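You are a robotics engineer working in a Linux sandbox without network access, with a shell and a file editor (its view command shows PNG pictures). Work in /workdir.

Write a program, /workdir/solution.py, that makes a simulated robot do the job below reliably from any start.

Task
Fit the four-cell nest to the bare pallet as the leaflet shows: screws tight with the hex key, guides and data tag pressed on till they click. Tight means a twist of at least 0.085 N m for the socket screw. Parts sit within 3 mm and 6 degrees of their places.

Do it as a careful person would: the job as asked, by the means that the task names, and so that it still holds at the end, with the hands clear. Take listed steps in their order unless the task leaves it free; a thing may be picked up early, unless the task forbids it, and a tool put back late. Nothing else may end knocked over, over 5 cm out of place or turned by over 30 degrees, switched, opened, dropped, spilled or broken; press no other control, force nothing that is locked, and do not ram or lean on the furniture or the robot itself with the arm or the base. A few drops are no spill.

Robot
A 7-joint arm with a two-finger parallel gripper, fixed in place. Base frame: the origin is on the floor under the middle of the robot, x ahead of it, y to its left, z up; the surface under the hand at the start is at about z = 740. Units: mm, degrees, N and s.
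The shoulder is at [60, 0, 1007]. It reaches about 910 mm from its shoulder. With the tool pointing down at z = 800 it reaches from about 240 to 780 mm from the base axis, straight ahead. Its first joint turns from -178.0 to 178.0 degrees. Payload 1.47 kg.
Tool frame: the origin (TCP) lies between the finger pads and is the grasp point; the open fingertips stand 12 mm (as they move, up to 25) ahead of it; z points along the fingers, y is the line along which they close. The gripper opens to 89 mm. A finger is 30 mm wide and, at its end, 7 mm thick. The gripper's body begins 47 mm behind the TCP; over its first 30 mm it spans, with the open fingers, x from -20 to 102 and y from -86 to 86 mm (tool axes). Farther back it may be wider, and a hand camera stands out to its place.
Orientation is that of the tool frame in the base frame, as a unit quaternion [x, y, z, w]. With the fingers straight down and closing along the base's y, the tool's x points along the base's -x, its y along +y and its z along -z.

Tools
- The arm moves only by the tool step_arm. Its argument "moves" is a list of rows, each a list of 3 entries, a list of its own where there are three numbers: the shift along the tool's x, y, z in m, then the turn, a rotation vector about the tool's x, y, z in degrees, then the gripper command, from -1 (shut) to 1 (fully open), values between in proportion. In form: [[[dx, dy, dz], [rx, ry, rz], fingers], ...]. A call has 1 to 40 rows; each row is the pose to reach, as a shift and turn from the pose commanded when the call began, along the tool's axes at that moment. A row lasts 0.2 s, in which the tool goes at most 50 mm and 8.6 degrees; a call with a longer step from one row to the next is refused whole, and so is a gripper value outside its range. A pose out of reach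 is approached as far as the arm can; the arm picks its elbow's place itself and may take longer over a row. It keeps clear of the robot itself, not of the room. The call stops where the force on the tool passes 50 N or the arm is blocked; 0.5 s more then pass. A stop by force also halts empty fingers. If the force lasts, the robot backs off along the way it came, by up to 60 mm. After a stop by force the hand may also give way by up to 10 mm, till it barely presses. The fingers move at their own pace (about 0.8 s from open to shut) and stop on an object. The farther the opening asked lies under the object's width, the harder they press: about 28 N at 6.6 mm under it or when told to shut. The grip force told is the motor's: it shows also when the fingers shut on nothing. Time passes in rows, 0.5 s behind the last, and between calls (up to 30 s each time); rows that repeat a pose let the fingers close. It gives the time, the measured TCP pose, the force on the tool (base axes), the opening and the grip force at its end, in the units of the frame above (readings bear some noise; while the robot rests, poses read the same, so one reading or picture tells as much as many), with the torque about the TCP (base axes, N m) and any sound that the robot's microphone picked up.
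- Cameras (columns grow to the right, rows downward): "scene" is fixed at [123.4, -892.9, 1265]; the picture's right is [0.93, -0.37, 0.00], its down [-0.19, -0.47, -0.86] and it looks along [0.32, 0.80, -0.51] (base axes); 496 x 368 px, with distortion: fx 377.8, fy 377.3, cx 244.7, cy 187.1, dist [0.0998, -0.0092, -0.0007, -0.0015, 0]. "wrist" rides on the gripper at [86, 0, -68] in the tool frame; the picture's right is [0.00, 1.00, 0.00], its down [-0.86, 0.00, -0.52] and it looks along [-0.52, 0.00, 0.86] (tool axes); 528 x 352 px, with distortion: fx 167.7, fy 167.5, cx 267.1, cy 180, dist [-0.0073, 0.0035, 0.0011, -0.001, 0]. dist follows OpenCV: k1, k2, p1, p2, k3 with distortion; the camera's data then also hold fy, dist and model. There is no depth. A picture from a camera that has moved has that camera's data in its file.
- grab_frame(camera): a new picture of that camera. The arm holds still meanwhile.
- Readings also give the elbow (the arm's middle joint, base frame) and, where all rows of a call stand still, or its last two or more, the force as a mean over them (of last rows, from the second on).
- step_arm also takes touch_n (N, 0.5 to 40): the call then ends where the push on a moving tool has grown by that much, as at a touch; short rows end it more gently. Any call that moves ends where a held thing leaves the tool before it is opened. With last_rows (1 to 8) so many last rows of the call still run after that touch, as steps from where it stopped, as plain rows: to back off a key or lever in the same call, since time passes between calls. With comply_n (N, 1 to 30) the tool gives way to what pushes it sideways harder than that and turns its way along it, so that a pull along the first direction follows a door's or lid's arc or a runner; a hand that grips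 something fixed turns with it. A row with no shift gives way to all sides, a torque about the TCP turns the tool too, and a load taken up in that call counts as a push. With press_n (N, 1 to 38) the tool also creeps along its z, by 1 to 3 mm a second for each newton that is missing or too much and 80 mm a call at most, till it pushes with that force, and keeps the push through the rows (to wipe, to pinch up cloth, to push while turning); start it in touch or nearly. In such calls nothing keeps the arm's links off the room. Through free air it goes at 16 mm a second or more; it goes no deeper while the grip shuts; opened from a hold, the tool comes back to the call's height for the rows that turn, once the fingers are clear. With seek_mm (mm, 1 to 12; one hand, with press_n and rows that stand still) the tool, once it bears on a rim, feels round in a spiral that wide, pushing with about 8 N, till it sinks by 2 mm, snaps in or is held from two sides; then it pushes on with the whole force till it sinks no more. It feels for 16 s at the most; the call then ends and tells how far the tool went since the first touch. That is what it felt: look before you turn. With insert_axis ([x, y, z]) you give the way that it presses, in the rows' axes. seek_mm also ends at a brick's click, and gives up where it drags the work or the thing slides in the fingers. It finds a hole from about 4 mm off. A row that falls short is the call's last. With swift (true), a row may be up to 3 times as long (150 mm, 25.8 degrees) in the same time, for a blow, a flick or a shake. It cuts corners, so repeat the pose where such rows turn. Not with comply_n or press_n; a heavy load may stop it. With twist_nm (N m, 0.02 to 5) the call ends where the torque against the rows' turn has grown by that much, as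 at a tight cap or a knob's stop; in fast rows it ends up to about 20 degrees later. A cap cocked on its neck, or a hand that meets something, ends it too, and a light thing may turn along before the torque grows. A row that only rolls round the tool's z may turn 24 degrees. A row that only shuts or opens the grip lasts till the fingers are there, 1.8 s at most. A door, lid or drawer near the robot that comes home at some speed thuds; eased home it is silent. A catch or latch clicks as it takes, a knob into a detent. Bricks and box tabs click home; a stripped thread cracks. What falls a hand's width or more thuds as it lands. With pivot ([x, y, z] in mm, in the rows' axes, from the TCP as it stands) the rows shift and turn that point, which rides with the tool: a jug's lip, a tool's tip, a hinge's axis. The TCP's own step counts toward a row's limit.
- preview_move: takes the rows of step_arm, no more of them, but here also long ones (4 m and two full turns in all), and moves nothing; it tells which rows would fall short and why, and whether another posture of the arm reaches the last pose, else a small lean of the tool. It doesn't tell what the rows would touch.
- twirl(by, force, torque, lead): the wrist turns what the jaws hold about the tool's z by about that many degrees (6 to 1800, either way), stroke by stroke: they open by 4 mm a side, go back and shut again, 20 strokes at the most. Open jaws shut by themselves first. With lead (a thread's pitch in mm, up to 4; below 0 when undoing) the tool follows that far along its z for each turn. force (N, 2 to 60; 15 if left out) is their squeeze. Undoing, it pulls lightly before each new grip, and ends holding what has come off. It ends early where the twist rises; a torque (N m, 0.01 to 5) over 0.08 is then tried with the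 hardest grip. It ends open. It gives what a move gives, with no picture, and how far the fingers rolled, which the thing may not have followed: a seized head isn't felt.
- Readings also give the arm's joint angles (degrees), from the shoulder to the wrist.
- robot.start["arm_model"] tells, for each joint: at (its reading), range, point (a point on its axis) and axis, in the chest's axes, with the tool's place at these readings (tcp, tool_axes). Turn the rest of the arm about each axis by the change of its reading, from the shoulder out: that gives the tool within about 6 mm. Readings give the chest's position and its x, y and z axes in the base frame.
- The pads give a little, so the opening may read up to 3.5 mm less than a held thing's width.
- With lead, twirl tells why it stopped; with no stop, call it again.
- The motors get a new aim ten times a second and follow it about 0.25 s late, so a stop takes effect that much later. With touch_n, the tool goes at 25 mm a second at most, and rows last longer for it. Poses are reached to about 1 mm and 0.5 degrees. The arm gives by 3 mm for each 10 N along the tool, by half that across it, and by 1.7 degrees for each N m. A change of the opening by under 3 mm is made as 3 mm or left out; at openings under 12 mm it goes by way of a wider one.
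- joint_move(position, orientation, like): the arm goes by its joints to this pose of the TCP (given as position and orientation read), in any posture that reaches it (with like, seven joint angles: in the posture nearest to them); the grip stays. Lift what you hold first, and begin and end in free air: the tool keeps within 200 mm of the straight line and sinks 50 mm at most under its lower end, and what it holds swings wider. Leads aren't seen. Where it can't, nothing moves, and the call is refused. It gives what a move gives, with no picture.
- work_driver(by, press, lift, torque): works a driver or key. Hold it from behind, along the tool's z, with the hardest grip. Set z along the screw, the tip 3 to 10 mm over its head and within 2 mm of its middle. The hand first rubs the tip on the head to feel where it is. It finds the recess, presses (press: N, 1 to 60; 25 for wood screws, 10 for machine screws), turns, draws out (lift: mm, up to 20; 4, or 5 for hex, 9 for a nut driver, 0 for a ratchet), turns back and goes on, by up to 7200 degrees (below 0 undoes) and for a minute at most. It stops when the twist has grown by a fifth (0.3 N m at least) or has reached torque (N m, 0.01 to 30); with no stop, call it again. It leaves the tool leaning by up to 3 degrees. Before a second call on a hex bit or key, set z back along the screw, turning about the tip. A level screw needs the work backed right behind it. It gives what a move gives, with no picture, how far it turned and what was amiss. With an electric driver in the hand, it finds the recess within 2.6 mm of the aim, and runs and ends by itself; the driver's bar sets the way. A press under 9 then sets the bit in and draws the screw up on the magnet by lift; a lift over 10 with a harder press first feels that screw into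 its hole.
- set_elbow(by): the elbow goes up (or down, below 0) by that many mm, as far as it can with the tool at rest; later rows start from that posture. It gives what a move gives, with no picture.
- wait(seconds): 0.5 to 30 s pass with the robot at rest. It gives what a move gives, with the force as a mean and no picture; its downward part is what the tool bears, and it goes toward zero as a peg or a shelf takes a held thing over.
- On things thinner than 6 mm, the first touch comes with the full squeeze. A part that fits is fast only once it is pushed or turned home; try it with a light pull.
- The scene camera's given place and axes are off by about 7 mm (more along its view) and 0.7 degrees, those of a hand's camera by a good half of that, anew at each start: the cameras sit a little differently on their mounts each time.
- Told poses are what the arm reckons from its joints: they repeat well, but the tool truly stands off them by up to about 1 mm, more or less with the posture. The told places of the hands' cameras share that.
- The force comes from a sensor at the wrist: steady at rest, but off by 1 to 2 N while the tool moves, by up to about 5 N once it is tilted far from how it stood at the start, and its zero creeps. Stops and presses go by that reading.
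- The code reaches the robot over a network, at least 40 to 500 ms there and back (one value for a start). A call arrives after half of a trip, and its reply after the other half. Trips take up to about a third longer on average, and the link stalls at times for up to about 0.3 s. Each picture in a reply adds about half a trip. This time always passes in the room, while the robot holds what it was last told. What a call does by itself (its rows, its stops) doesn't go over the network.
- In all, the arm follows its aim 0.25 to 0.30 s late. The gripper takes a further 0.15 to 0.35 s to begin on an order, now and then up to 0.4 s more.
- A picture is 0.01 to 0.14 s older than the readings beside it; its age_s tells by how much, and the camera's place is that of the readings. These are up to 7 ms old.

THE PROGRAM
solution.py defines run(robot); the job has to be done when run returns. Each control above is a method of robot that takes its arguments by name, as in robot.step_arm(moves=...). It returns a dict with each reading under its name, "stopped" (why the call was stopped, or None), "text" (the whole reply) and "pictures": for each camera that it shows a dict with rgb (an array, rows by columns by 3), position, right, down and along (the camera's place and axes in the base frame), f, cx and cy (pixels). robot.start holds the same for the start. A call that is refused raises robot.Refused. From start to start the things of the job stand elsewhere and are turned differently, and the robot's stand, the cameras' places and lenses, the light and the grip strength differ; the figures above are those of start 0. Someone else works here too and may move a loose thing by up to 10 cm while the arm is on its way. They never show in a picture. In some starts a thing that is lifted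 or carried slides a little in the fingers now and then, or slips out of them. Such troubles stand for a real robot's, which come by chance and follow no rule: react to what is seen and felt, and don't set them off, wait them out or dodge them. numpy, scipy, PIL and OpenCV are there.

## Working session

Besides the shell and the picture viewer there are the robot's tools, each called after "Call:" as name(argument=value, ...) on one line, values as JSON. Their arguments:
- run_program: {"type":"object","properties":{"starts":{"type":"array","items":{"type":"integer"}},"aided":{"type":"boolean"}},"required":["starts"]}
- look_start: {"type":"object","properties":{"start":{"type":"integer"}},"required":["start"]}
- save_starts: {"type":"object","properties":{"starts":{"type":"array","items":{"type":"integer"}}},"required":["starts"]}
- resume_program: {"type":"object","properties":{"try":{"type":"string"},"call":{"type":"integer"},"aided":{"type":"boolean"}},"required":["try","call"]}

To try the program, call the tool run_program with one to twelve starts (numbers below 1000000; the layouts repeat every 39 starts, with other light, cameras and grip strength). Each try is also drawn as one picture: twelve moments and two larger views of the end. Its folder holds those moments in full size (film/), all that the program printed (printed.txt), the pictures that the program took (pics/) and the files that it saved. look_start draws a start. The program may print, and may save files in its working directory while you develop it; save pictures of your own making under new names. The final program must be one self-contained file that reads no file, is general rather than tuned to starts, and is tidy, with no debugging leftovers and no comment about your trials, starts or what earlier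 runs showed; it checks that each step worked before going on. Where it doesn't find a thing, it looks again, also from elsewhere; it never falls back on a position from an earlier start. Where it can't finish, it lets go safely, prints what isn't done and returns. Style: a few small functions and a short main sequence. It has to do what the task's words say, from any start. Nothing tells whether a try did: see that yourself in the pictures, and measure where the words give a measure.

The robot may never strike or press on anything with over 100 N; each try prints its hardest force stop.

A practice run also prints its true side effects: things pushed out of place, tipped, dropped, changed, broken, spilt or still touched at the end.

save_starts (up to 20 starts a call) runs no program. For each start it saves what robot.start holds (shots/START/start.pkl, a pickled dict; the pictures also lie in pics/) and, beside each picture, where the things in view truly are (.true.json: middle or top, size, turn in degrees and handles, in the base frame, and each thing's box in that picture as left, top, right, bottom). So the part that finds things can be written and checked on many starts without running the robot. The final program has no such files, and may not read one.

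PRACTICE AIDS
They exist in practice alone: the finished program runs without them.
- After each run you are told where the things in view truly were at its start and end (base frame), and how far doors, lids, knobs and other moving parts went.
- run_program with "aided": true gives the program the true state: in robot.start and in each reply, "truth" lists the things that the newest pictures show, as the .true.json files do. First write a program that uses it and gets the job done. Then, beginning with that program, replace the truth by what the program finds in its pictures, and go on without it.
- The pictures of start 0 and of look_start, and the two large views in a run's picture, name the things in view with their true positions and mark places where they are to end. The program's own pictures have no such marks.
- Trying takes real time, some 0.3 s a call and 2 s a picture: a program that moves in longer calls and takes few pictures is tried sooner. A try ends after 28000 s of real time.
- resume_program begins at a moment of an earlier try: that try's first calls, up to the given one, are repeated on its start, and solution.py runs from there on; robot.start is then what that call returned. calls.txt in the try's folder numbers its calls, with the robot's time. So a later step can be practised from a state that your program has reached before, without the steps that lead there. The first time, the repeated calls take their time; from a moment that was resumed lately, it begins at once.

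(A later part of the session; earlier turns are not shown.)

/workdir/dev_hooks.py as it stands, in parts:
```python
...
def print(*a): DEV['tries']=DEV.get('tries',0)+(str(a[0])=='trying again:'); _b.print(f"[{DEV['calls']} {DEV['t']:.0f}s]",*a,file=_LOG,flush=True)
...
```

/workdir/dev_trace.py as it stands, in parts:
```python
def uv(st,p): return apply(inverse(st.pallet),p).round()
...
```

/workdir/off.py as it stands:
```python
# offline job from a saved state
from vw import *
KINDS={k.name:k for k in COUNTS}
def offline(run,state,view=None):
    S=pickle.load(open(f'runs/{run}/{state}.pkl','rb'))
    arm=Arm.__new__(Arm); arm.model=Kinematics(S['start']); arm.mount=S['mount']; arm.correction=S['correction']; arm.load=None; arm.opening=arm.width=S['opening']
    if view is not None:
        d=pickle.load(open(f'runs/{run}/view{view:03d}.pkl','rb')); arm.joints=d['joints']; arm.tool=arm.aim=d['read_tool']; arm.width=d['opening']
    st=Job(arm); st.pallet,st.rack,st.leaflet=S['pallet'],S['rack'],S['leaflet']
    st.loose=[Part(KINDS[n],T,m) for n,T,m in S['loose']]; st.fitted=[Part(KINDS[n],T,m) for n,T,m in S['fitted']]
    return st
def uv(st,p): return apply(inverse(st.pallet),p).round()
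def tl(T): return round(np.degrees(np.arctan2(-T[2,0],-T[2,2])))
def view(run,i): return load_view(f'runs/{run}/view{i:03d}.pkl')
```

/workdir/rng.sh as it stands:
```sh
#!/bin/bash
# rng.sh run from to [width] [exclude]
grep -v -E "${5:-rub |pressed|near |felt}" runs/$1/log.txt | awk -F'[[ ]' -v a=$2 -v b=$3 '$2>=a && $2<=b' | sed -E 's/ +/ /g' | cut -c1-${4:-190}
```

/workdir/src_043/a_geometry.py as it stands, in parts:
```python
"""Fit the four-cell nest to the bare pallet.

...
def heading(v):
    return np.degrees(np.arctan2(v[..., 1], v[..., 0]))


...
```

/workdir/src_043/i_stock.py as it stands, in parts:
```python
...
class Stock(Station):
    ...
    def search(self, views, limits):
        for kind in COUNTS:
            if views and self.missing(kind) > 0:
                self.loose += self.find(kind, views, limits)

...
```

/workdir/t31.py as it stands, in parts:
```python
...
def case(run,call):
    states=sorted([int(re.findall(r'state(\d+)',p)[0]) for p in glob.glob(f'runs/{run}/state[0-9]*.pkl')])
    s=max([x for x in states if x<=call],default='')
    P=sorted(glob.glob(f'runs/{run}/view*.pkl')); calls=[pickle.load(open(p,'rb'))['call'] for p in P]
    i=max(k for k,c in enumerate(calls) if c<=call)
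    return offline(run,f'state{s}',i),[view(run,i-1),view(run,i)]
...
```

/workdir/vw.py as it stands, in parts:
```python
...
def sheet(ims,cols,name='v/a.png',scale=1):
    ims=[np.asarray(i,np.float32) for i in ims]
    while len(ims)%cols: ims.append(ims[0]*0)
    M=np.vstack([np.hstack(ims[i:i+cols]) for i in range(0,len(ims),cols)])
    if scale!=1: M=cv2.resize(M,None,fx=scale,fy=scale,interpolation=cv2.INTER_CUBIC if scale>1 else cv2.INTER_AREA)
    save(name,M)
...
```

```bash
cd /workdir && cat vw.py t23.py | head -80; cat src/a_geometry.py | sed -n 60,175p; cat src/d_camera.py
```

```text
import sys
from lib import *
def sheet(ims,cols,name='v/a.png',scale=1):
    ims=[np.asarray(i,np.float32) for i in ims]
    while len(ims)%cols: ims.append(ims[0]*0)
    M=np.vstack([np.hstack(ims[i:i+cols]) for i in range(0,len(ims),cols)])
    if scale!=1: M=cv2.resize(M,None,fx=scale,fy=scale,interpolation=cv2.INTER_CUBIC if scale>1 else cv2.INTER_AREA)
    save(name,M)
if __name__=='__main__':
    P=sorted(glob.glob(sys.argv[1]+'/view*.pkl'))
    idx=eval(sys.argv[2]) if len(sys.argv)>2 else range(len(P))
    ims=[]
    for i in idx:
        im=load_view(P[i]).rgb.copy(); cv2.putText(im,str(i%len(P)),(4,16),0,0.55,(255,0,0),2); ims.append(im)
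    sheet(ims,int(sys.argv[3]) if len(sys.argv)>3 else 3,scale=float(sys.argv[4]) if len(sys.argv)>4 else 1)
def draw_boxes(v,B,k=2,col=(255,0,0)):
    im=cv2.resize(v.rgb,None,fx=k,fy=k,interpolation=cv2.INTER_CUBIC)
    for T,h in zip(B.poses,B.halves):
        C=[(-1,-1),(1,-1),(1,1),(-1,1),(-1,-1)]
        for z in (1,):
            for a,b in zip(C,C[1:]):
                P=apply(T,np.linspace(np.r_[a,z]*h,np.r_[b,z]*h,30))
                for p in v.project(P): cv2.circle(im,tuple(np.int32((p+.5)*k)),1,col,-1)
    return im
from off import *
def overlay(v,part,ob,n=330,half=None,reach=2):
    half=half or part.kind.size*0.75+6
    c=v.project(part.place); s=max(distance(v.project(part.place+a),c) for a in(X,Y,Z)); h=half*s; k=n/(2*h)
    M=np.array([[k,0,n/2-k*c[0]],[0,k,n/2-k*c[1]]])
    im=cv2.warpAffine(v.rgb,M,(n,n),flags=cv2.INTER_CUBIC)
    for kind in [part.kind]+[KEY_SHAFT]*(part.kind is KEY):
      pts,nr=outline(v,kind,part.pose,ob)
      if len(pts)>=12:
        _,off,cl,_=edges(v,kind,part.pose,ob,reach); px=v.project(pts)
        for p,nn,o,c_ in zip(px,nr,off,cl):
            cv2.circle(im,tuple(np.int32(M@[*p,1]+.5)),1,(0,255,255),-1)
            if c_>.3: cv2.circle(im,tuple(np.int32(M@[*(p+nn*o),1]+.5)),1,(255,255,255),-1)
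    cv2.putText(im,f'{part.match:.2f} {s:.1f}',(3,14),0,.45,(255,255,0),1)
    return im
if __name__=='__main__':
  st=offline('037_start30','state198',56)
  st.loose=[p for p in st.loose if p.kind is not KEY]; ims=[]
  for idx in ([55,56],[74,75],[76,77]):
    V=[view('037_start30',i) for i in idx]
    P=st.find(KEY,V,st.limits_round(np.array([340,-310,750]),220))
    ims+=[overlay(v,P[0],st.blockers()) for v in V]
  sheet(ims,3)
    moved[..., :3, 3] += length * unit(Z - across * across[..., 2:])
    return moved


def apply(T, points):
    return np.asarray(points, float) @ T[:3, :3].T + T[:3, 3]


def inverse(T):
    return np.linalg.inv(T)


def unit(v):
    return v / np.linalg.norm(v, axis=-1, keepdims=True)


def distance(a, b):
    return np.linalg.norm(np.subtract(a, b), axis=-1)


def heading(v):
    return np.degrees(np.arctan2(v[..., 1], v[..., 0]))


def angle_between(a, b):
    return np.degrees(np.arccos(np.clip(np.sum(a * b, axis=-1), -1, 1)))


def wrapped(angle):
    return (angle + 180) % 360 - 180


def rotation_between(A, B):
    """The rotation vector, in A's axes, that turns pose A's axes into pose B's."""
    return Rotation.from_matrix(A[:3, :3].T @ B[:3, :3]).as_rotvec(degrees=True)


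def tool_axes(side, tilt=0.0):
    """Fingers down, the camera towards the heading `side`, leaning towards the camera by `tilt`."""
    return turn(Z * side) @ pose(axes=np.diag([1.0, -1.0, -1.0])) @ turn(-Y * tilt)


@dataclass
class Boxes:
    """Oriented boxes: poses (..., n, 4, 4) and half sizes (n, 3)."""
    poses: np.ndarray
    halves: np.ndarray

    @staticmethod
    def of(*extents):
        """From (x0, x1, y0, y1, z0, z1) extents."""
        limits = np.array(extents, float).reshape(-1, 3, 2)
        poses = np.array([pose(middle) for middle in limits.mean(2)]).reshape(-1, 4, 4)
        return Boxes(poses, np.abs(limits[..., 1] - limits[..., 0]) / 2)

    def __add__(self, other):
        return Boxes(np.concatenate([self.poses, other.poses]), np.concatenate([self.halves, other.halves]))

    def at(self, T):
        return Boxes(T[..., None, :, :] @ self.poses, self.halves)

    def grown(self, by):
        return Boxes(self.poses, self.halves + by)

    def above(self, height):
        """Those of the boxes that stand higher."""
        higher = self.poses[:, 2, 3] + np.sum(np.abs(self.poses[:, 2, :3]) * self.halves, 1) > height
        return Boxes(self.poses[higher], self.halves[higher])

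    def gap(self, fixed, enough=30.0):
        """Clearance to the fixed boxes, by separating axes, for each leading index of the poses."""
        lead, count = self.poses.shape[:-3], len(self.halves)
        if len(self.poses) > 150 and lead:
            return np.concatenate([Boxes(self.poses[i:i + 150], self.halves).gap(fixed, enough)
                                   for i in range(0, len(self.poses), 150)])
        poses = self.poses.reshape(-1, 4, 4)
        halves = np.tile(self.halves, (len(poses) // count, 1))
        offsets = np.einsum('abj,bjk->abk', poses[:, None, :3, 3] - fixed.poses[:, :3, 3], fixed.poses[:, :3, :3])
        outside = np.linalg.norm(np.maximum(np.abs(offsets) - fixed.halves, 0), axis=2)
        a, b = np.nonzero(outside - np.linalg.norm(halves, axis=1)[:, None] < enough)
        R = fixed.poses[b, :3, :3].transpose(0, 2, 1) @ poses[a, :3, :3]
        t, ha, hb, Q = offsets[a, b], halves[a], fixed.halves[b], np.abs(R)
        gaps = np.maximum((np.abs(t) - hb - np.einsum('nij,nj->ni', Q, ha)).max(1),
                          (np.abs(np.einsum('ni,nij->nj', t, R)) - ha - np.einsum('ni,nij->nj', hb, Q)).max(1))
        for i, j in itertools.product(range(3), repeat=2):
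            k, l, m, n = (i + 1) % 3, (i + 2) % 3, (j + 1) % 3, (j + 2) % 3
            apart = (np.abs(t[:, l] * R[:, k, j] - t[:, k] * R[:, l, j]) - hb[:, k] * Q[:, l, j]
                     - hb[:, l] * Q[:, k, j] - ha[:, m] * Q[:, i, n] - ha[:, n] * Q[:, i, m])
            norm = np.sqrt(np.maximum(1 - R[:, i, j] ** 2, 1e-9))
            gaps = np.where(norm > 0.05, np.maximum(gaps, apart / norm), gaps)
        least = np.full(len(poses) // count, enough)
        np.minimum.at(least, a // count, gaps)
        return least.reshape(lead)

    def top(self, points):
        """The height of the highest box under each point; the boxes are taken as level."""
        heights = np.full(points.shape[:-1], -np.inf)
        for T, half in zip(self.poses, self.halves):
            inside = (np.abs((points - T[:3, 3])[..., :2] @ T[:2, :2]) <= half[:2]).all(-1)
            heights[inside] = np.maximum(heights[inside], T[2, 3] + half[2])
        return heights

    def ray_hits(self, eye, ends):
        """For each ray from eye to an end: the fraction of its length at which it meets a box."""
        start = np.einsum('bj,bjk->bk', eye - self.poses[:, :3, 3], self.poses[:, :3, :3])
        way = np.einsum('nj,bjk->nbk', ends - eye, self.poses[:, :3, :3])
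        way = np.where(np.abs(way) < 1e-9, 1e-9, way)
        one, other = (-self.halves - start) / way, (self.halves - start) / way
        enter, leave = np.minimum(one, other).max(2), np.maximum(one, other).min(2)
        return np.where((enter < leave) & (enter > 0), enter, np.inf).min(1, initial=np.inf)


# ---------------------------------------------------------------- pictures

class View:
    """One picture of the hand camera, with the place that it was taken from."""

    def __init__(self, picture, opening, read_tool):
        self.rgb = picture['rgb'].astype(np.float32)
        self.smooth = cv2.GaussianBlur(self.rgb, (0, 0), 0.55)
        axes = np.array([picture['right'], picture['down'], picture['along']]).T
        self.told = self.camera = pose(picture['position'], Rotation.from_matrix(axes).as_matrix())
        self.focal = np.array([picture['f'], picture.get('fy', picture['f'])])
        self.centre = np.array([picture['cx'], picture['cy']])
        self.distortion = np.array(picture.get('dist', np.zeros(5)), float)
        self.opening, self.read_tool = opening, read_tool
        self.tool = self.hand = None
        self.images = {}

    def locate(self, mount, correction):
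        """Take the told mount of the camera and the correction to it into account."""
        self.camera = self.told @ correction
        self.tool = self.told @ inverse(mount)
        self.hand = (finger_boxes(self.opening) + PALM).grown(1.5).at(self.tool)
        return self

    @property
    def eye(self):
        return self.camera[:3, 3]

    def project(self, points, camera=None):
        camera = self.camera if camera is None else camera
        local = (points - camera[:3, 3]) @ camera[:3, :3]
        x, y = np.moveaxis(np.clip(local[..., :2] / np.maximum(local[..., 2:], 1e-3), -3, 3), -1, 0)
        k1, k2, p1, p2, k3 = self.distortion
        r = x * x + y * y
        gain = 1 + r * (k1 + r * (k2 + r * k3))
        bent = [x * gain + 2 * p1 * x * y + p2 * (r + 2 * x * x), y * gain + p1 * (r + 2 * y * y) + 2 * p2 * x * y]
        return np.stack(bent, -1) * self.focal + self.centre

    def rays(self, pixels):
        K = np.array([[self.focal[0], 0, self.centre[0]], [0, self.focal[1], self.centre[1]], [0, 0, 1]])
        flat = cv2.undistortPoints(np.reshape(pixels, (-1, 1, 2)).astype(float), K, self.distortion)[:, 0]
        return unit(np.c_[flat, np.ones(len(flat))]) @ self.camera[:3, :3].T

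    def on_level(self, pixels, height):
        rays = self.rays(pixels)
        return self.eye + rays * ((height - self.eye[2]) / np.minimum(rays[:, 2], -1e-3))[:, None]

    def shows(self, points, obstacles=None):
        """Which points are inside the picture, and hidden by neither the hand nor the obstacles."""
        pixels = self.project(points)
        inside = (pixels > 2).all(1) & (pixels < np.array(self.rgb.shape[1::-1]) - 3).all(1)
        blockers = self.hand if obstacles is None else self.hand + obstacles
        return inside & (blockers.ray_hits(self.eye, points) > 0.995)

    def image(self, mix):
        """A weighted sum of the colour channels."""
        if mix not in self.images:
            self.images[mix] = self.smooth @ np.float32(mix)
        return self.images[mix]

    def mask(self, colour):
        """Where the picture has the colour. Black and beige are judged against the rest of the picture."""
        if colour not in self.images:
            grey = self.image(GREY)
            if colour == BLACK:
                found = grey < 0.55 * cv2.morphologyEx(grey, cv2.MORPH_CLOSE, np.ones((21, 21)))
            elif colour == BEIGE:
                warmth = np.log(self.smooth + 8) @ (1, 0, -1)
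                found = (np.abs(warmth - np.median(warmth) - 0.23) < 0.12) & (grey > 70)
            else:
                hue, strength, light = cv2.split(cv2.cvtColor(self.smooth / 255, cv2.COLOR_RGB2HSV))
                found = ((hue / 2 - colour[0]) % 180 < colour[1] - colour[0] + 1) & (strength > 0.4) & (light > 0.15)
            self.images[colour] = np.pad(np.float32(found[1:-1, 1:-1]), 1)
        return self.images[colour]


GREY = (1 / 3, 1 / 3, 1 / 3)


def sample(image, pixels, method=cv2.INTER_LINEAR):
    """The image's values at a two-dimensional array of pixel positions."""
    return cv2.remap(image, pixels.astype(np.float32), None, method, borderMode=cv2.BORDER_REPLICATE)


def measure_dot(view, frame, dot, search):
    """The pixel at the middle of a dark hole that is expected at dot = (x, y, z, radius), or None."""
    radius, cell = dot[3], 0.4
    ticks = np.arange(-(search + radius + 4), search + radius + 4, cell)
    grid = np.stack([*np.meshgrid(ticks, ticks), np.zeros((len(ticks),) * 2)], -1)
    patch = sample(view.image(GREY), view.project(apply(frame, grid + dot[:3])), cv2.INTER_CUBIC)
    smooth = cv2.GaussianBlur(patch, (0, 0), radius / 2 / cell)
    middle = grid.reshape(-1, 3)[np.where(distance(grid, 0) < search, smooth, np.inf).argmin()]
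    for _ in range(3):
        r = distance(grid, middle)
        ring = (r > radius + 2.5) & (r < radius + 4)
        terms = grid + Z
        darkness = 1 - patch / np.maximum(terms @ np.linalg.lstsq(terms[ring], patch[ring], rcond=None)[0], 1)
        depth = np.percentile(darkness[r < radius], 80)
        if depth < 0.25 or darkness[ring].std() > 0.12 * depth:
            return None
        weight = np.clip((darkness / depth - 0.15) / 0.6, 0, 1) * (r < radius + 2.5)
        middle = np.tensordot(weight, grid, 2) / weight.sum()
    if abs(np.sqrt(weight.sum() / np.pi) * cell - radius) > 1.0:
        return None
    return view.project(apply(frame, dot[:3] + middle))


def measure_dots(view, frame, dots, search=3.0, obstacles=None):
    """The holes of a pattern that the view shows: their places in the frame, and their pixels."""
    shown = view.shows(apply(frame, dots[:, :3] + Z), obstacles)
    pairs = [(dot[:3], measure_dot(view, frame, dot, search)) for dot in dots[shown]]
    pairs = [pair for pair in pairs if pair[1] is not None]
    return np.reshape([p[0] for p in pairs], (-1, 3)), np.reshape([p[1] for p in pairs], (-1, 2))


def dark_spots(view, height):
    """Places on a level where the picture has a small dark spot on a lighter ground."""
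    grey = view.image(GREY)
    ground = cv2.morphologyEx(grey, cv2.MORPH_CLOSE, cv2.getStructuringElement(cv2.MORPH_ELLIPSE, (13, 13)))
    _, _, stats, middles = cv2.connectedComponentsWithStats(((grey < 0.7 * ground) & (ground > 70)).astype(np.uint8))
    middles = middles[1:][stats[1:, 2:4].max(1) < 16]
    if not len(middles):
        return np.zeros((0, 3))
    places = view.on_level(middles, height)
    return places[distance(places, view.eye) < 700]


def aligned(view, frame, dots, reach=25.0):
    """The frame, shifted so that as many of its holes as possible fall on the view's dark spots."""
    places = apply(frame, dots[:, :3])
    shifts = (dark_spots(view, places[0, 2])[:, None] - places).reshape(-1, 3)
    shifts = shifts[distance(shifts, 0) < reach]
    agree = distance(shifts[:, None], shifts) < 3.5
    if agree.sum(1).max(initial=0) < 3:
        return frame
    return pose(shifts[agree[agree.sum(1).argmax()]].mean(0)) @ frame


def find_pattern(spots, dots, height, spare, tolerance=4.0, towards=None):
    """The level frame, at that height and about that heading, that lays the pattern on the spots with few holes to spare."""
    model, found = dots[:, 0] + 1j * dots[:, 1], spots[:, 0] + 1j * spots[:, 1]
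    best, best_cost = None, np.inf
    pairs = sorted(itertools.combinations(range(len(model)), 2), key=lambda p: -abs(model[p[0]] - model[p[1]]))
    for i, j in pairs[:10]:
        spans = found[None] - found[:, None]
        spins = spans / (model[j] - model[i])
        facing = towards is None or np.abs(wrapped(np.angle(spins, deg=True) - towards)) < 20
        a, b = np.nonzero((np.abs(np.abs(spins) - 1) < 0.04) & facing)
        for guess in found[a, None] + spins[a, b, None] * (model - model[i]):
            misses = np.abs(guess[:, None] - found)
            near = misses.min(1) < tolerance
            cost = np.minimum(misses.min(1), tolerance).sum() + tolerance * (~near).sum()
            if (~near).sum() <= spare and cost < best_cost:
                best, best_cost = (model[near], found[misses.argmin(1)[near]]), cost
    if best is None:
        return None
    spin = np.angle(np.vdot(best[0] - best[0].mean(), best[1] - best[1].mean()))
    origin = best[1].mean() - np.exp(1j * spin) * best[0].mean()
    return pose((origin.real, origin.imag, height)) @ turn(Z * np.degrees(spin))
```

```bash
cd /workdir && cat > t34.py <<'EOF'
from t31 import *
ims=[]
for run,call in (('044_start142',534),('044_start136',646),('044_start139',244),('044_start160',982),('044_start160',336),('044_start134',360)):
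    st,V=case(run,call)
    for v in V:
        im=v.rgb.copy(); cv2.putText(im,run[9:],(4,16),0,0.55,(255,0,0),2); ims.append(im)
    print(run,[(t['name'][-5:],uv(st,np.array(t['centre'])).tolist(),t['yaw']-round(heading(st.pallet[:3,0])),t['tilt']) for t in V[1].truth if t['name'] not in('bare pallet','prismatic cell','bridge busbar')])
sheet(ims,4,scale=0.9)
EOF
python3 t34.py
```

```text
044_start142 [(' rail', [-1.0, -45.0, 11.0], 0.0, 0), (' post', [223.0, 187.0, -14.0], 77.0, 0), (' post', [198.0, -197.0, -14.0], 174.0, 0), (' rail', [-1.0, 45.0, 11.0], 0.0, 0), (' post', [347.0, -189.0, -14.0], 38.0, 0), (' post', [261.0, 54.0, -10.0], 75.0, 0), ('g peg', [289.0, 218.0, -11.0], 257.0, 0), ('guide', [-264.0, -178.0, -21.0], 181.0, 90), ('screw', [-109.0, -45.0, 11.0], 239.0, 0), ('guide', [104.0, -182.0, -21.0], 226.0, 90), ('screw', [107.0, -45.0, 11.0], 149.0, 0), ('screw', [107.0, 45.0, 11.0], 175.0, 0), ('a tag', [-97.0, -194.0, -22.0], 263.0, 0), ('x key', [388.0, 29.0, 26.0], 90.0, 2), ('aflet', [22.0, 316.0, 103.0], 1.0, 0)]
044_start136 [(' rail', [-0.0, 46.0, 11.0], 180.0, 0), (' post', [71.0, -44.0, 26.0], -46.0, 0), (' post', [-72.0, 46.0, 26.0], 161.0, 0), (' rail', [-0.0, -44.0, 11.0], 0.0, 0), (' post', [232.0, -67.0, -22.0], -17.0, 90), (' post', [71.0, 46.0, 26.0], 18.0, 0), ('g peg', [244.0, -184.0, -11.0], -65.0, 0), ('guide', [-0.0, 87.0, 20.0], 180.0, 0), ('screw', [108.0, -44.0, 11.0], 125.0, 0), ('screw', [108.0, 46.0, 11.0], 195.0, 0), ('guide', [-0.0, -86.0, 20.0], 180.0, 0), ('screw', [-108.0, -44.0, 11.0], 227.0, 0), ('screw', [-108.0, 46.0, 11.0], 31.0, 0), ('a tag', [108.0, -174.0, -22.0], 147.0, 0), ('aflet', [13.0, 307.0, 103.0], 2.0, 0)]
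044_start139 [(' rail', [-40.0, 163.0, -16.0], 181.0, 90), (' post', [318.0, -200.0, -14.0], 211.0, 0), (' post', [101.0, -168.0, -14.0], 178.0, 0), (' rail', [1.0, 44.0, 11.0], 180.0, 0), (' post', [461.0, -182.0, -14.0], 2.0, 0), (' post', [267.0, -104.0, -10.0], 235.0, 0), ('g peg', [258.0, -162.0, -11.0], 84.0, 0), ('guide', [-23.0, -168.0, -21.0], 187.0, 90), ('screw', [482.0, -30.0, -26.0], 33.0, 85), ('screw', [400.0, -160.0, -26.0], 22.0, 85), ('guide', [160.0, -178.0, -21.0], 256.0, 90), ('screw', [377.0, -106.0, -22.0], -4.0, 85), ('a tag', [-226.0, -209.0, -22.0], 262.0, 0), ('aflet', [69.0, 290.0, 103.0], -13.0, 0), ('x key', [391.0, 29.0, 26.0], 90.0, 0)]
044_start160 [(' rail', [-0.0, 46.0, 11.0], 0.0, 0), (' post', [798.0, -202.0, -762.0], -2.0, 90), (' post', [-71.0, 46.0, 26.0], -39.0, 0), (' rail', [-0.0, -45.0, 11.0], 0.0, 0), (' post', [75.0, -38.0, 30.0], -14.0, 90), (' post', [71.0, 46.0, 26.0], 86.0, 0), ('g peg', [468.0, 51.0, -11.0], 171.0, 0), ('guide', [0.0, 87.0, 20.0], 180.0, 0), ('screw', [-108.0, 46.0, 11.0], 32.0, 0), ('screw', [108.0, -44.0, 11.0], 191.0, 0), ('guide', [-0.0, -86.0, 20.0], 180.0, 0), ('screw', [-108.0, -45.0, 11.0], 83.0, 0), ('screw', [109.0, 46.0, 11.0], 133.0, 0), ('a tag', [-212.0, -200.0, -22.0], 191.0, 0), ('aflet', [-82.0, 320.0, 103.0], -2.0, 0)]
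044_start160 [(' rail', [-0.0, 46.0, 11.0], 0.0, 0), (' post', [263.0, -190.0, -14.0], 88.0, 0), (' post', [230.0, -166.0, -14.0], -100.0, 0), (' rail', [-0.0, -45.0, 11.0], 0.0, 0), (' post', [330.0, -205.0, -14.0], -35.0, 0), (' post', [376.0, -198.0, -14.0], 88.0, 0), ('g peg', [468.0, 51.0, -11.0], 171.0, 0), ('guide', [-120.0, -166.0, -21.0], 45.0, 90), ('screw', [-108.0, 46.0, 16.0], -120.0, 0), ('screw', [108.0, -44.0, 16.0], 28.0, 0), ('guide', [123.0, -187.0, -21.0], 116.0, 90), ('screw', [-108.0, -45.0, 16.0], -69.0, 0), ('screw', [109.0, 46.0, 16.0], -28.0, 0), ('a tag', [-212.0, -200.0, -22.0], 191.0, 0), ('x key', [470.0, 14.0, -20.0], -41.0, 87)]
044_start134 [(' rail', [-1.0, 45.0, 11.0], 180.0, 0), (' post', [103.0, -196.0, -14.0], 263.0, 0), (' post', [171.0, -184.0, -14.0], 34.0, 0), (' rail', [-1.0, -45.0, 11.0], 0.0, 0), (' post', [442.0, -181.0, -14.0], 170.0, 0), (' post', [362.0, -55.0, -12.0], 39.0, 38), ('g peg', [408.0, 149.0, -11.0], 207.0, 0), ('guide', [-72.0, -187.0, -10.0], -27.0, 0), ('screw', [107.0, -45.0, 16.0], 3.0, 0), ('screw', [-109.0, 45.0, 16.0], 165.0, 0), ('guide', [272.0, -226.0, -21.0], 110.0, 90), ('screw', [107.0, -45.0, 68.0], 119.0, 1), ('screw', [107.0, 45.0, 16.0], -15.0, 0), ('a tag', [11.0, -165.0, -22.0], 47.0, 0), ('x key', [389.0, 30.0, 26.0], 90.0, 0)]
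```

View /workdir/v/a.png

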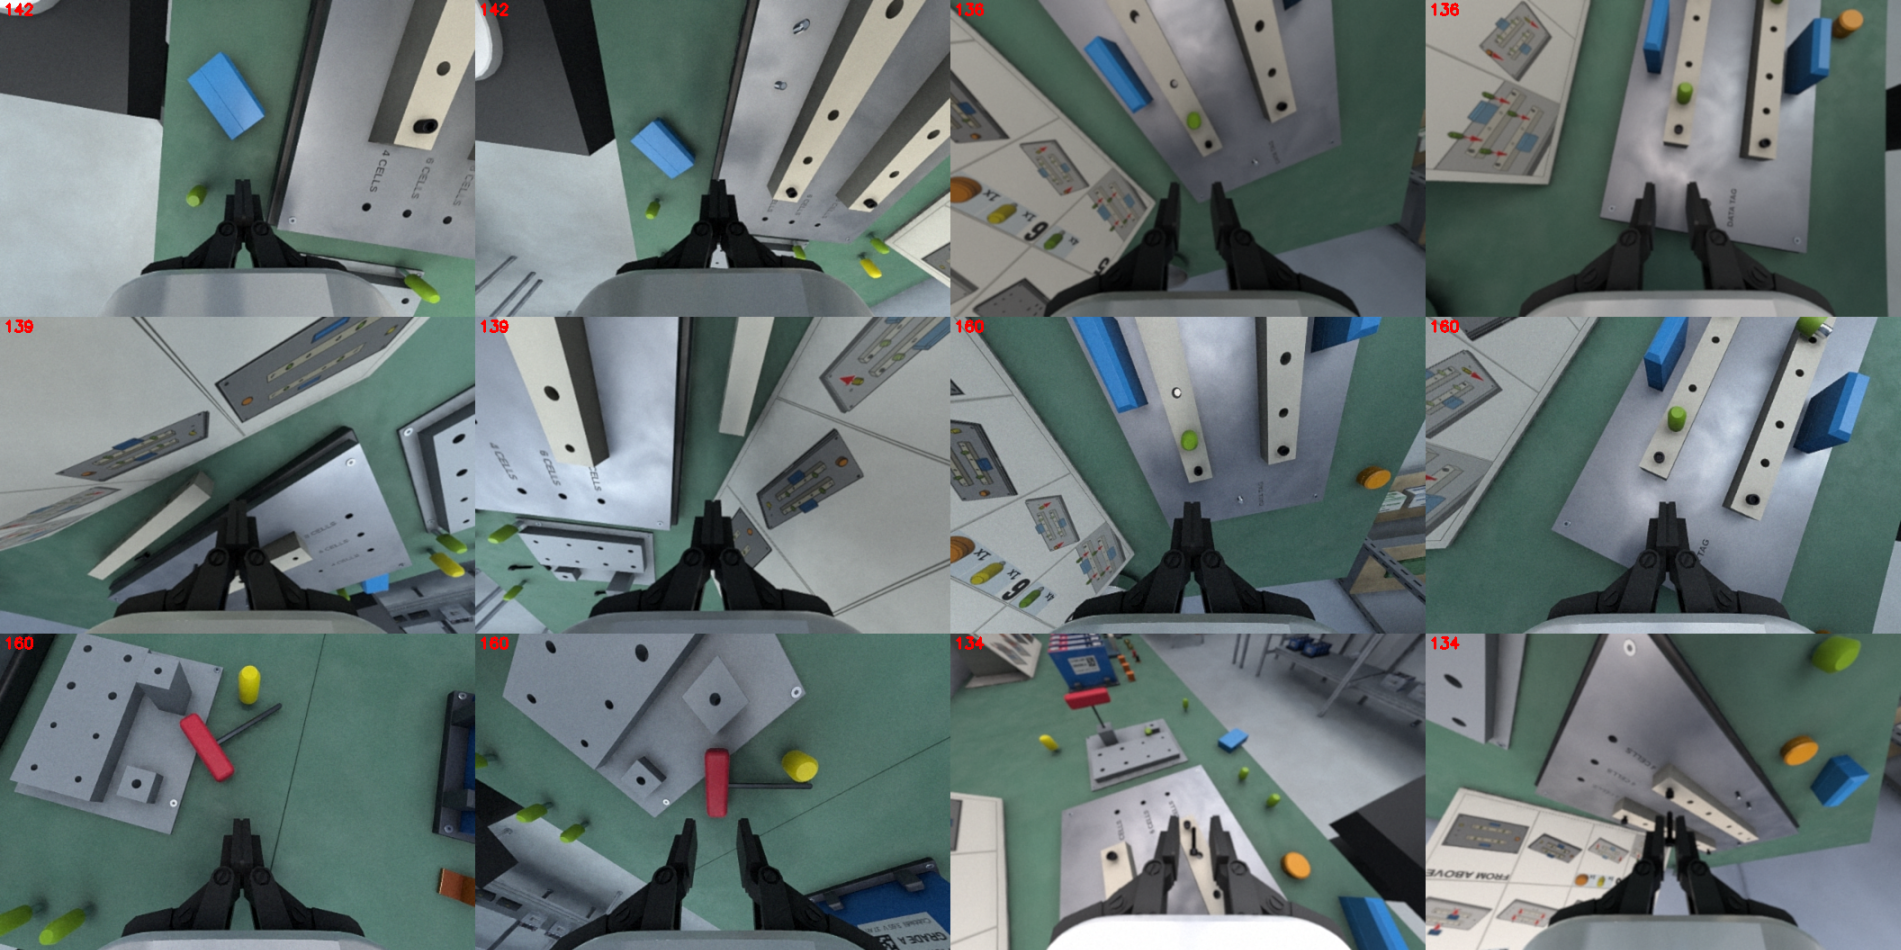

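```bash
cd /workdir && ./rng.sh 044_start135 735 860 170 'near|felt' | head -40; echo; ./rng.sh 044_start144 727 830 170 'near|felt' | head -30; echo;  ./rng.sh 044_start160 317 480 170 'near' | head -60; grep -h "still missing" runs/044_start134/log.txt runs/044_start156/log.txt | head -12
```

```text
[735 1302s] LET FALL side guide [531. 242. 836.] tilt -9
[735 1302s] trying again: it slipped out of the fingers
[735 1302s] LOOK FOR {'side guide': 1} view 127
[741 1307s] still missing {}
[745 1313s] take side guide [ 274. -211. -21.] m0.81 cost 3.8 w 64 79 tilts 30 -60 to [-165. 70. 20.] view 132
[754 1329s] width 64.0
[778 1359s] take side guide [-164. 70. 20.] m0.86 cost 0.3 w 64 79 tilts 0 0 to [-0. 86. 20.] view 135
[786 1371s] width 64.0
[790 1375s] hold side guide true-est [-0.28 -0.31 -0.88] tilt 0 0.3 yaw 135.0 -45.2 ('in tool', array([-0.4, 0. , 0.9]))
[790 1375s] inhand fit 136 [ 0.1 0.7 -0.3] [ 3.5 -0.3 0.1] 0.82 tilt 0
[794 1380s] pressed (5, 0.6) {} [ 0.9 0.9 -2.7] [1.7 1.6 0.1]
[794 1380s] way in True
[796 1382s] pressed (8,) {} [ 0.2 0.2 -7.2] [ 0.3 -1. 6.5]
[805 1396s] step_arm {'press_n': 35} [441.8, 448.1, 835.0] F [-10.1, -13.2, 35.1] w 0.0 ['heard: snap']
[805 1396s] pressed (35, 2.4) {} [ 1.1 1.1 -1.2] [-10.1 -13.2 35.1]
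[808 1399s] DONE side guide true-est [ 0.75 1.01 -0.44] tilt 0 0.0 yaw 135.0 -45.0 
[808 1399s] === advance side guide [ -0. -86. 20.]
[812 1408s] take side guide [212. 26. 10.] m0.78 cost 4.1 w 64 71 tilts 25 -68 to [-165. 70. 20.] view 140
[820 1425s] width 64.0
[823 1429s] joint_move {} [474.6, 327.6, 857.9] F [0.3, -0.9, 0.2] w 36.4 ['stopped: the held thing left the tool']
[823 1429s] trying again: it slipped out of the fingers
[823 1429s] LOOK FOR {'side guide': 1} view 141
[829 1434s] still missing {}
[833 1443s] take side guide [109. -5. 9.] m0.82 cost 3.4 w 64 79 tilts -45 45 to [-165. -70. 20.] view 146
[841 1458s] step_arm {} [448.1, 301.9, 840.7] F [0.0, -0.3, 0.1] w 53.5 ['stopped in row 3: the held thing left the tool']
[841 1458s] trying again: it slipped out of the fingers
[841 1458s] LOOK FOR {'side guide': 1} view 147
[847 1466s] still missing {}
[851 1473s] take side guide [111. -4. 10.] m0.80 cost 3.2 w 64 79 tilts 38 -53 to [150. 85. 20.] view 152
[855 1483s] trying again: the side guide seems to have moved
[859 1490s] take side guide [111. -3. 9.] m0.88 cost 3.3 w 64 79 tilts -45 45 to [-165. -70. 20.] view 155

[727 1331s] LET FALL side guide [ 392. -354. 859.] tilt -16
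[727 1331s] trying again: it slipped out of the fingers
[727 1331s] LOOK FOR {'side guide': 1} view 140
[733 1340s] still missing {}
[737 1348s] take side guide [-31. 3. 9.] m0.85 cost 2.4 w 64 79 tilts 0 0 to [-290. 50. -21.] view 145
[744 1364s] step_arm {} [409.1, -357.9, 838.3] F [-0.3, 1.1, -0.3] w 34.6 ['stopped in row 3: the held thing left the tool']
[744 1364s] trying again: it slipped out of the fingers
[744 1364s] LOOK FOR {'side guide': 1} view 146
[750 1372s] still missing {}
[754 1380s] take side guide [-32. 1. 9.] m0.87 cost 1.2 w 64 79 tilts 0 0 to [-290. 50. -21.] view 151
[761 1395s] width 64.0
[774 1417s] take side guide [-290. 50. -21.] m0.86 cost 3.3 w 64 79 tilts -45 45 to [-290. 50. -10.] view 154
[782 1433s] width 64.0
[796 1454s] take side guide [-290. 50. -10.] m0.79 cost 1.9 w 18 33 tilts -45 45 to [-165. -70. 32.] view 157
[805 1472s] width 17.8
[823 1499s] take side guide [-166. -69. 33.] m0.82 cost 3.1 w 18 33 tilts -52 38 to [-0. 85. 20.] view 160

[317 502s] joint_move {} [610.1, 287.7, 903.8] F [0.4, 0.0, 0.6] w 0.0 ['heard: thud, thud', 'stopped: the held thing left the tool']
[317 502s] trying again: it slipped out of the fingers
[317 502s] LOOK FOR {'hex key': 1} view 63
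[323 509s] still missing {}
[323 509s] === advance hex key [390. 30. 26.]
[328 521s] take hex key [471. 15. -19.] m0.58 cost 3.3 w 18 33 tilts -2 0 to [-165. -70. 7.] view 68
[334 536s] felt None
[336 539s] trying again: the hex key is not properly between the fingers
[341 546s] take hex key [471. 15. -19.] m0.63 cost 3.3 w 18 33 tilts -2 0 to [-165. -70. 7.] view 71
[347 559s] felt None
[349 562s] trying again: the hex key is not properly between the fingers
[354 569s] take hex key [470. 15. -19.] m0.65 cost 3.3 w 18 33 tilts 2 0 to [-165. -70. 7.] view 74
[360 586s] felt None
[362 589s] trying again: the hex key is not properly between the fingers
[367 598s] take hex key [415. -49. -20.] m0.63 cost 3.2 w 18 33 tilts 4 0 to [-290. -130. -23.] view 77
[372 615s] felt None
[374 617s] trying again: the hex key is not properly between the fingers
[380 627s] take hex key [471. 15. -20.] m0.78 cost 4.1 w 18 33 tilts -26 -23 to [-165. -70. 7.] view 80
[385 640s] felt -2.0
[388 644s] trying again: the hex key is not properly between the fingers
[393 652s] take hex key [469. 13. -20.] m0.69 cost 4.1 w 18 33 tilts -26 -23 to [-165. -70. 7.] view 83
[398 667s] felt -2.3
[401 670s] trying again: the hex key is not properly between the fingers
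[406 677s] take hex key [468. 11. -20.] m0.67 cost 4.0 w 18 33 tilts -19 -23 to [150. 85. 7.] view 86
[411 693s] felt -1.6
[412 695s] MOVED hex key [683.0, 170.0, 750.0] -86.0 -> [681.0, 168.0, 750.0] -87.0 87
[414 696s] trying again: the hex key is not properly between the fingers
[420 708s] take hex key [412. -53. -20.] m0.66 cost 4.5 w 18 33 tilts 27 23 to [150. -85. 7.] view 89
[426 726s] felt -1.8
[427 728s] MOVED hex key [681.0, 168.0, 750.0] -87.0 -> [681.0, 168.0, 755.0] -87.0 93
[428 730s] MOVED hex key [681.0, 168.0, 755.0] -87.0 -> [681.0, 169.0, 750.0] -87.0 87
[429 730s] trying again: the hex key is not properly between the fingers
[434 739s] take hex key [469. 10. -21.] m0.77 cost 4.1 w 72 79 tilts 3 4 to [-165. -70. 7.] view 92
[440 754s] felt None
[441 757s] MOVED hex key [681.0, 168.0, 750.0] -86.0 -> [680.0, 168.0, 794.0] -86.0 87
[442 757s] width 72.0
[456 777s] MOVED hex key [178.0, 558.0, 809.0] -15.0 -> [178.0, 559.0, 777.0] -15.0 85
[457 777s] felt 10.8
[463 786s] take hex key [-165. -71. 7.] m0.85 cost 2.6 w 72 87 tilts -33 53 to [390. 30. 26.] view 95
[469 797s] felt None
[471 801s] width 72.0
[96 190s]    still missing {}
[206 405s]    still missing {}
[263 532s]    still missing {}
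[288 577s]    still missing {}
[310 623s]    still missing {}
[1102 2038s]    still missing {}
[83 173s]    still missing {}
[215 425s]    still missing {}
[226 448s]    still missing {}
[793 1498s]    still missing {}
[1441 2670s]    still missing {}
[1801 3327s]    still missing {}
```

```bash
cd /workdir && cat > stats.py <<'EOF'
import glob,re,collections,sys
T=collections.defaultdict(lambda:collections.Counter()); L=[]
for f in sorted(glob.glob('runs/03[789]_start*/log.txt')+glob.glob('runs/0[4-9]*_start*/log.txt')):
    k=None; fake=False
    for l in open(f):
        m=re.search(r'\] take (.*?) \[.*cost (\S+) w (\S+) \S+ tilts (\S+) (\S+)',l)
        if m: k=(m[1],round(float(m[3]))); T[k]['n']+=1; last=l.strip(); c0=int(l[1:].split()[0]); fake=False
        if 'LET FALL' in l: fake=True
        if 'held thing left' in l and 'viewpoint' not in l: how=l.split()[2]
        if 'slipped out' in l and not fake: T[k]['slip']+=1; L.append((k,f[5:-8],how,last[-95:]))
        if 'not properly' in l: T[k]['miss']+=1
        if 'does not go in' in l and 'start134' not in f and 'start156' not in f: T[k]['noin']+=1
for k in sorted(T): print(k,dict(T[k]))
if len(sys.argv)>1:
    for x in sorted(L): print(*x)
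EOF
python3 stats.py 1
```

```text
('coding peg', 20) {'n': 64, 'slip': 1}
('data tag', 32) {'n': 59, 'noin': 2, 'slip': 1}
('hex key', 18) {'n': 197, 'slip': 8, 'miss': 12, 'noin': 5}
('hex key', 72) {'n': 21, 'noin': 4}
('rail', 22) {'n': 4, 'miss': 2}
('rail', 28) {'n': 152, 'noin': 1, 'slip': 1}
('screw', 10) {'n': 475, 'slip': 6, 'noin': 1, 'miss': 2}
('screw', 17) {'n': 1}
('screw', 25) {'n': 2}
('screw', 30) {'n': 1, 'miss': 1}
('screw', 34) {'n': 12, 'slip': 1, 'miss': 1}
('screw', 35) {'n': 9, 'miss': 1, 'slip': 1}
('side guide', 18) {'n': 15, 'noin': 1}
('side guide', 40) {'n': 2}
('side guide', 64) {'n': 218, 'slip': 7, 'noin': 2}
('stop post', 16) {'n': 270, 'slip': 7}
('stop post', 22) {'n': 2}
('stop post', 35) {'n': 1}
('coding peg', 20) 043_start47 joint_move ke coding peg [ 160. -163.  -11.] m0.85 cost 0.6 w 20 35 tilts 0 0 to [180. -40.   7.] view 163
('data tag', 32) 044_start144 step_arm  data tag [  52. -162.  -20.] m0.71 cost 1.0 w 32 47 tilts 6 15 to [-180.   -0.    8.] view 198
('hex key', 18) 037_start30 joint_move s] take hex key [390.  30.  26.] m0.77 cost 0.8 w 18 33 tilts 15 15 to [290. -80.  26.] view 51
('hex key', 18) 038_start30 joint_move s] take hex key [390.  30.  26.] m0.77 cost 0.8 w 18 33 tilts 15 15 to [290. -80.  26.] view 56
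('hex key', 18) 039_start45 joint_move 53s] take hex key [390.  30.  26.] m0.77 cost 0.0 w 18 33 tilts 0 0 to [390.  30.  26.] view 60
('hex key', 18) 039_start47 joint_move 48s] take hex key [390.  29.  26.] m0.79 cost 0.9 w 18 33 tilts 2 0 to [390.  30.  26.] view 78
('hex key', 18) 039_start48 joint_move 52s] take hex key [390.  31.  26.] m0.69 cost 0.0 w 18 33 tilts 1 0 to [390.  30.  26.] view 67
('hex key', 18) 043_start102 joint_move 07s] take hex key [391.  31.  26.] m0.75 cost 0.0 w 18 33 tilts 2 0 to [390.  30.  26.] view 80
('hex key', 18) 043_start47 joint_move 11s] take hex key [390.  30.  26.] m0.80 cost 1.1 w 18 33 tilts 0 0 to [390.  30.  26.] view 60
('hex key', 18) 044_start160 joint_move 4s] take hex key [390.  30.  26.] m0.77 cost 0.0 w 18 33 tilts -1 0 to [390.  30.  26.] view 62
('rail', 28) 044_start160 joint_move s] take rail [-397.  -37.  -19.] m0.83 cost 2.5 w 28 43 tilts 23 22 to [  0. -45.  11.] view 24
('screw', 10) 037_start28 step_arm  take screw [ 432. -206.  -26.] m0.81 cost 3.4 w 10 25 tilts -48 38 to [108. -45.  27.] view 36
('screw', 10) 038_start23 joint_move  take screw [ 213. -206.  -26.] m0.90 cost 3.9 w 10 25 tilts 18 -68 to [108. -45.  31.] view 35
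('screw', 10) 038_start30 step_arm  take screw [-166.  -70.    4.] m0.87 cost 3.1 w 10 25 tilts -48 38 to [108. -45.  27.] view 40
('screw', 10) 038_start35 joint_move  take screw [ 225. -191.  -26.] m0.91 cost 3.6 w 10 25 tilts 33 -53 to [108.  45.  31.] view 25
('screw', 10) 043_start47 step_arm  206s] take screw [ 79. 152. -26.] m0.93 cost 3.6 w 10 17 tilts 5 4 to [150.  85.   4.] view 30
('screw', 10) 044_start134 joint_move s] take screw [ 74. -45.  26.] m0.80 cost 2.9 w 10 25 tilts -70 15 to [108. -45.  23.] view 121
('screw', 34) 037_start26 step_arm 2.] m0.86 cost 10.0 w 33.94486372867092 40.94486372867092 tilts 2 2 to [150.  85.   4.] view 41
('screw', 35) 043_start119 step_arm ] m0.92 cost 9.1 w 35.17084949975101 50.17084949975101 tilts -16 -1 to [150.  85.   4.] view 30
('side guide', 64) 038_start23 joint_move side guide [-289. -130.  -21.] m0.76 cost 3.8 w 64 79 tilts 45 -45 to [  0. -85.  20.] view 118
('side guide', 64) 042_start102 step_arm side guide [-104. -174.  -20.] m0.75 cost 4.3 w 64 71 tilts -34 53 to [ -0. -86.  20.] view 105
('side guide', 64) 044_start135 joint_move side guide [212.  26.  10.] m0.78 cost 4.1 w 64 71 tilts 25 -68 to [-165.   70.   20.] view 140
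('side guide', 64) 044_start135 step_arm side guide [109.  -5.   9.] m0.82 cost 3.4 w 64 79 tilts -45 45 to [-165.  -70.   20.] view 146
('side guide', 64) 044_start142 step_arm ake side guide [-266. -179.  -21.] m0.82 cost 4.1 w 64 79 tilts -52 38 to [ 0. 85. 20.] view 91
('side guide', 64) 044_start144 step_arm ke side guide [-31.   3.   9.] m0.85 cost 2.4 w 64 79 tilts 0 0 to [-290.   50.  -21.] view 145
('side guide', 64) 044_start145 step_arm side guide [ 366. -165.  -21.] m0.80 cost 3.2 w 64 79 tilts 22 -68 to [150. -85.  20.] view 121
('stop post', 16) 038_start35 joint_move take stop post [262. 233. -13.] m0.82 cost 1.1 w 16 31 tilts -8 -7 to [ 71. -45.  26.] view 126
('stop post', 16) 039_start48 step_arm 52s] take stop post [219. 148. -14.] m0.79 cost 0.8 w 16 31 tilts 0 0 to [71. 45. 26.] view 128
('stop post', 16) 039_start48 step_arm 86s] take stop post [219. 149. -14.] m0.86 cost 0.9 w 16 31 tilts 0 0 to [71. 45. 26.] view 134
('stop post', 16) 039_start51 joint_move take stop post [311. 149. -14.] m0.88 cost 1.0 w 16 31 tilts -7 -7 to [ 71. -45.  26.] view 114
('stop post', 16) 039_start68 joint_move 38s] take stop post [262. 127. -14.] m0.80 cost 0.7 w 16 31 tilts 0 0 to [71. 45. 26.] view 119
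('stop post', 16) 039_start68 step_arm  stop post [-165.   70.    8.] m0.75 cost 3.7 w 16 31 tilts -68 22 to [-71. -45.  26.] view 146
('stop post', 16) 044_start160 joint_move ake stop post [ 263. -190.  -14.] m0.80 cost 0.8 w 16 31 tilts 0 0 to [ 71. -45.  26.] view 170
```

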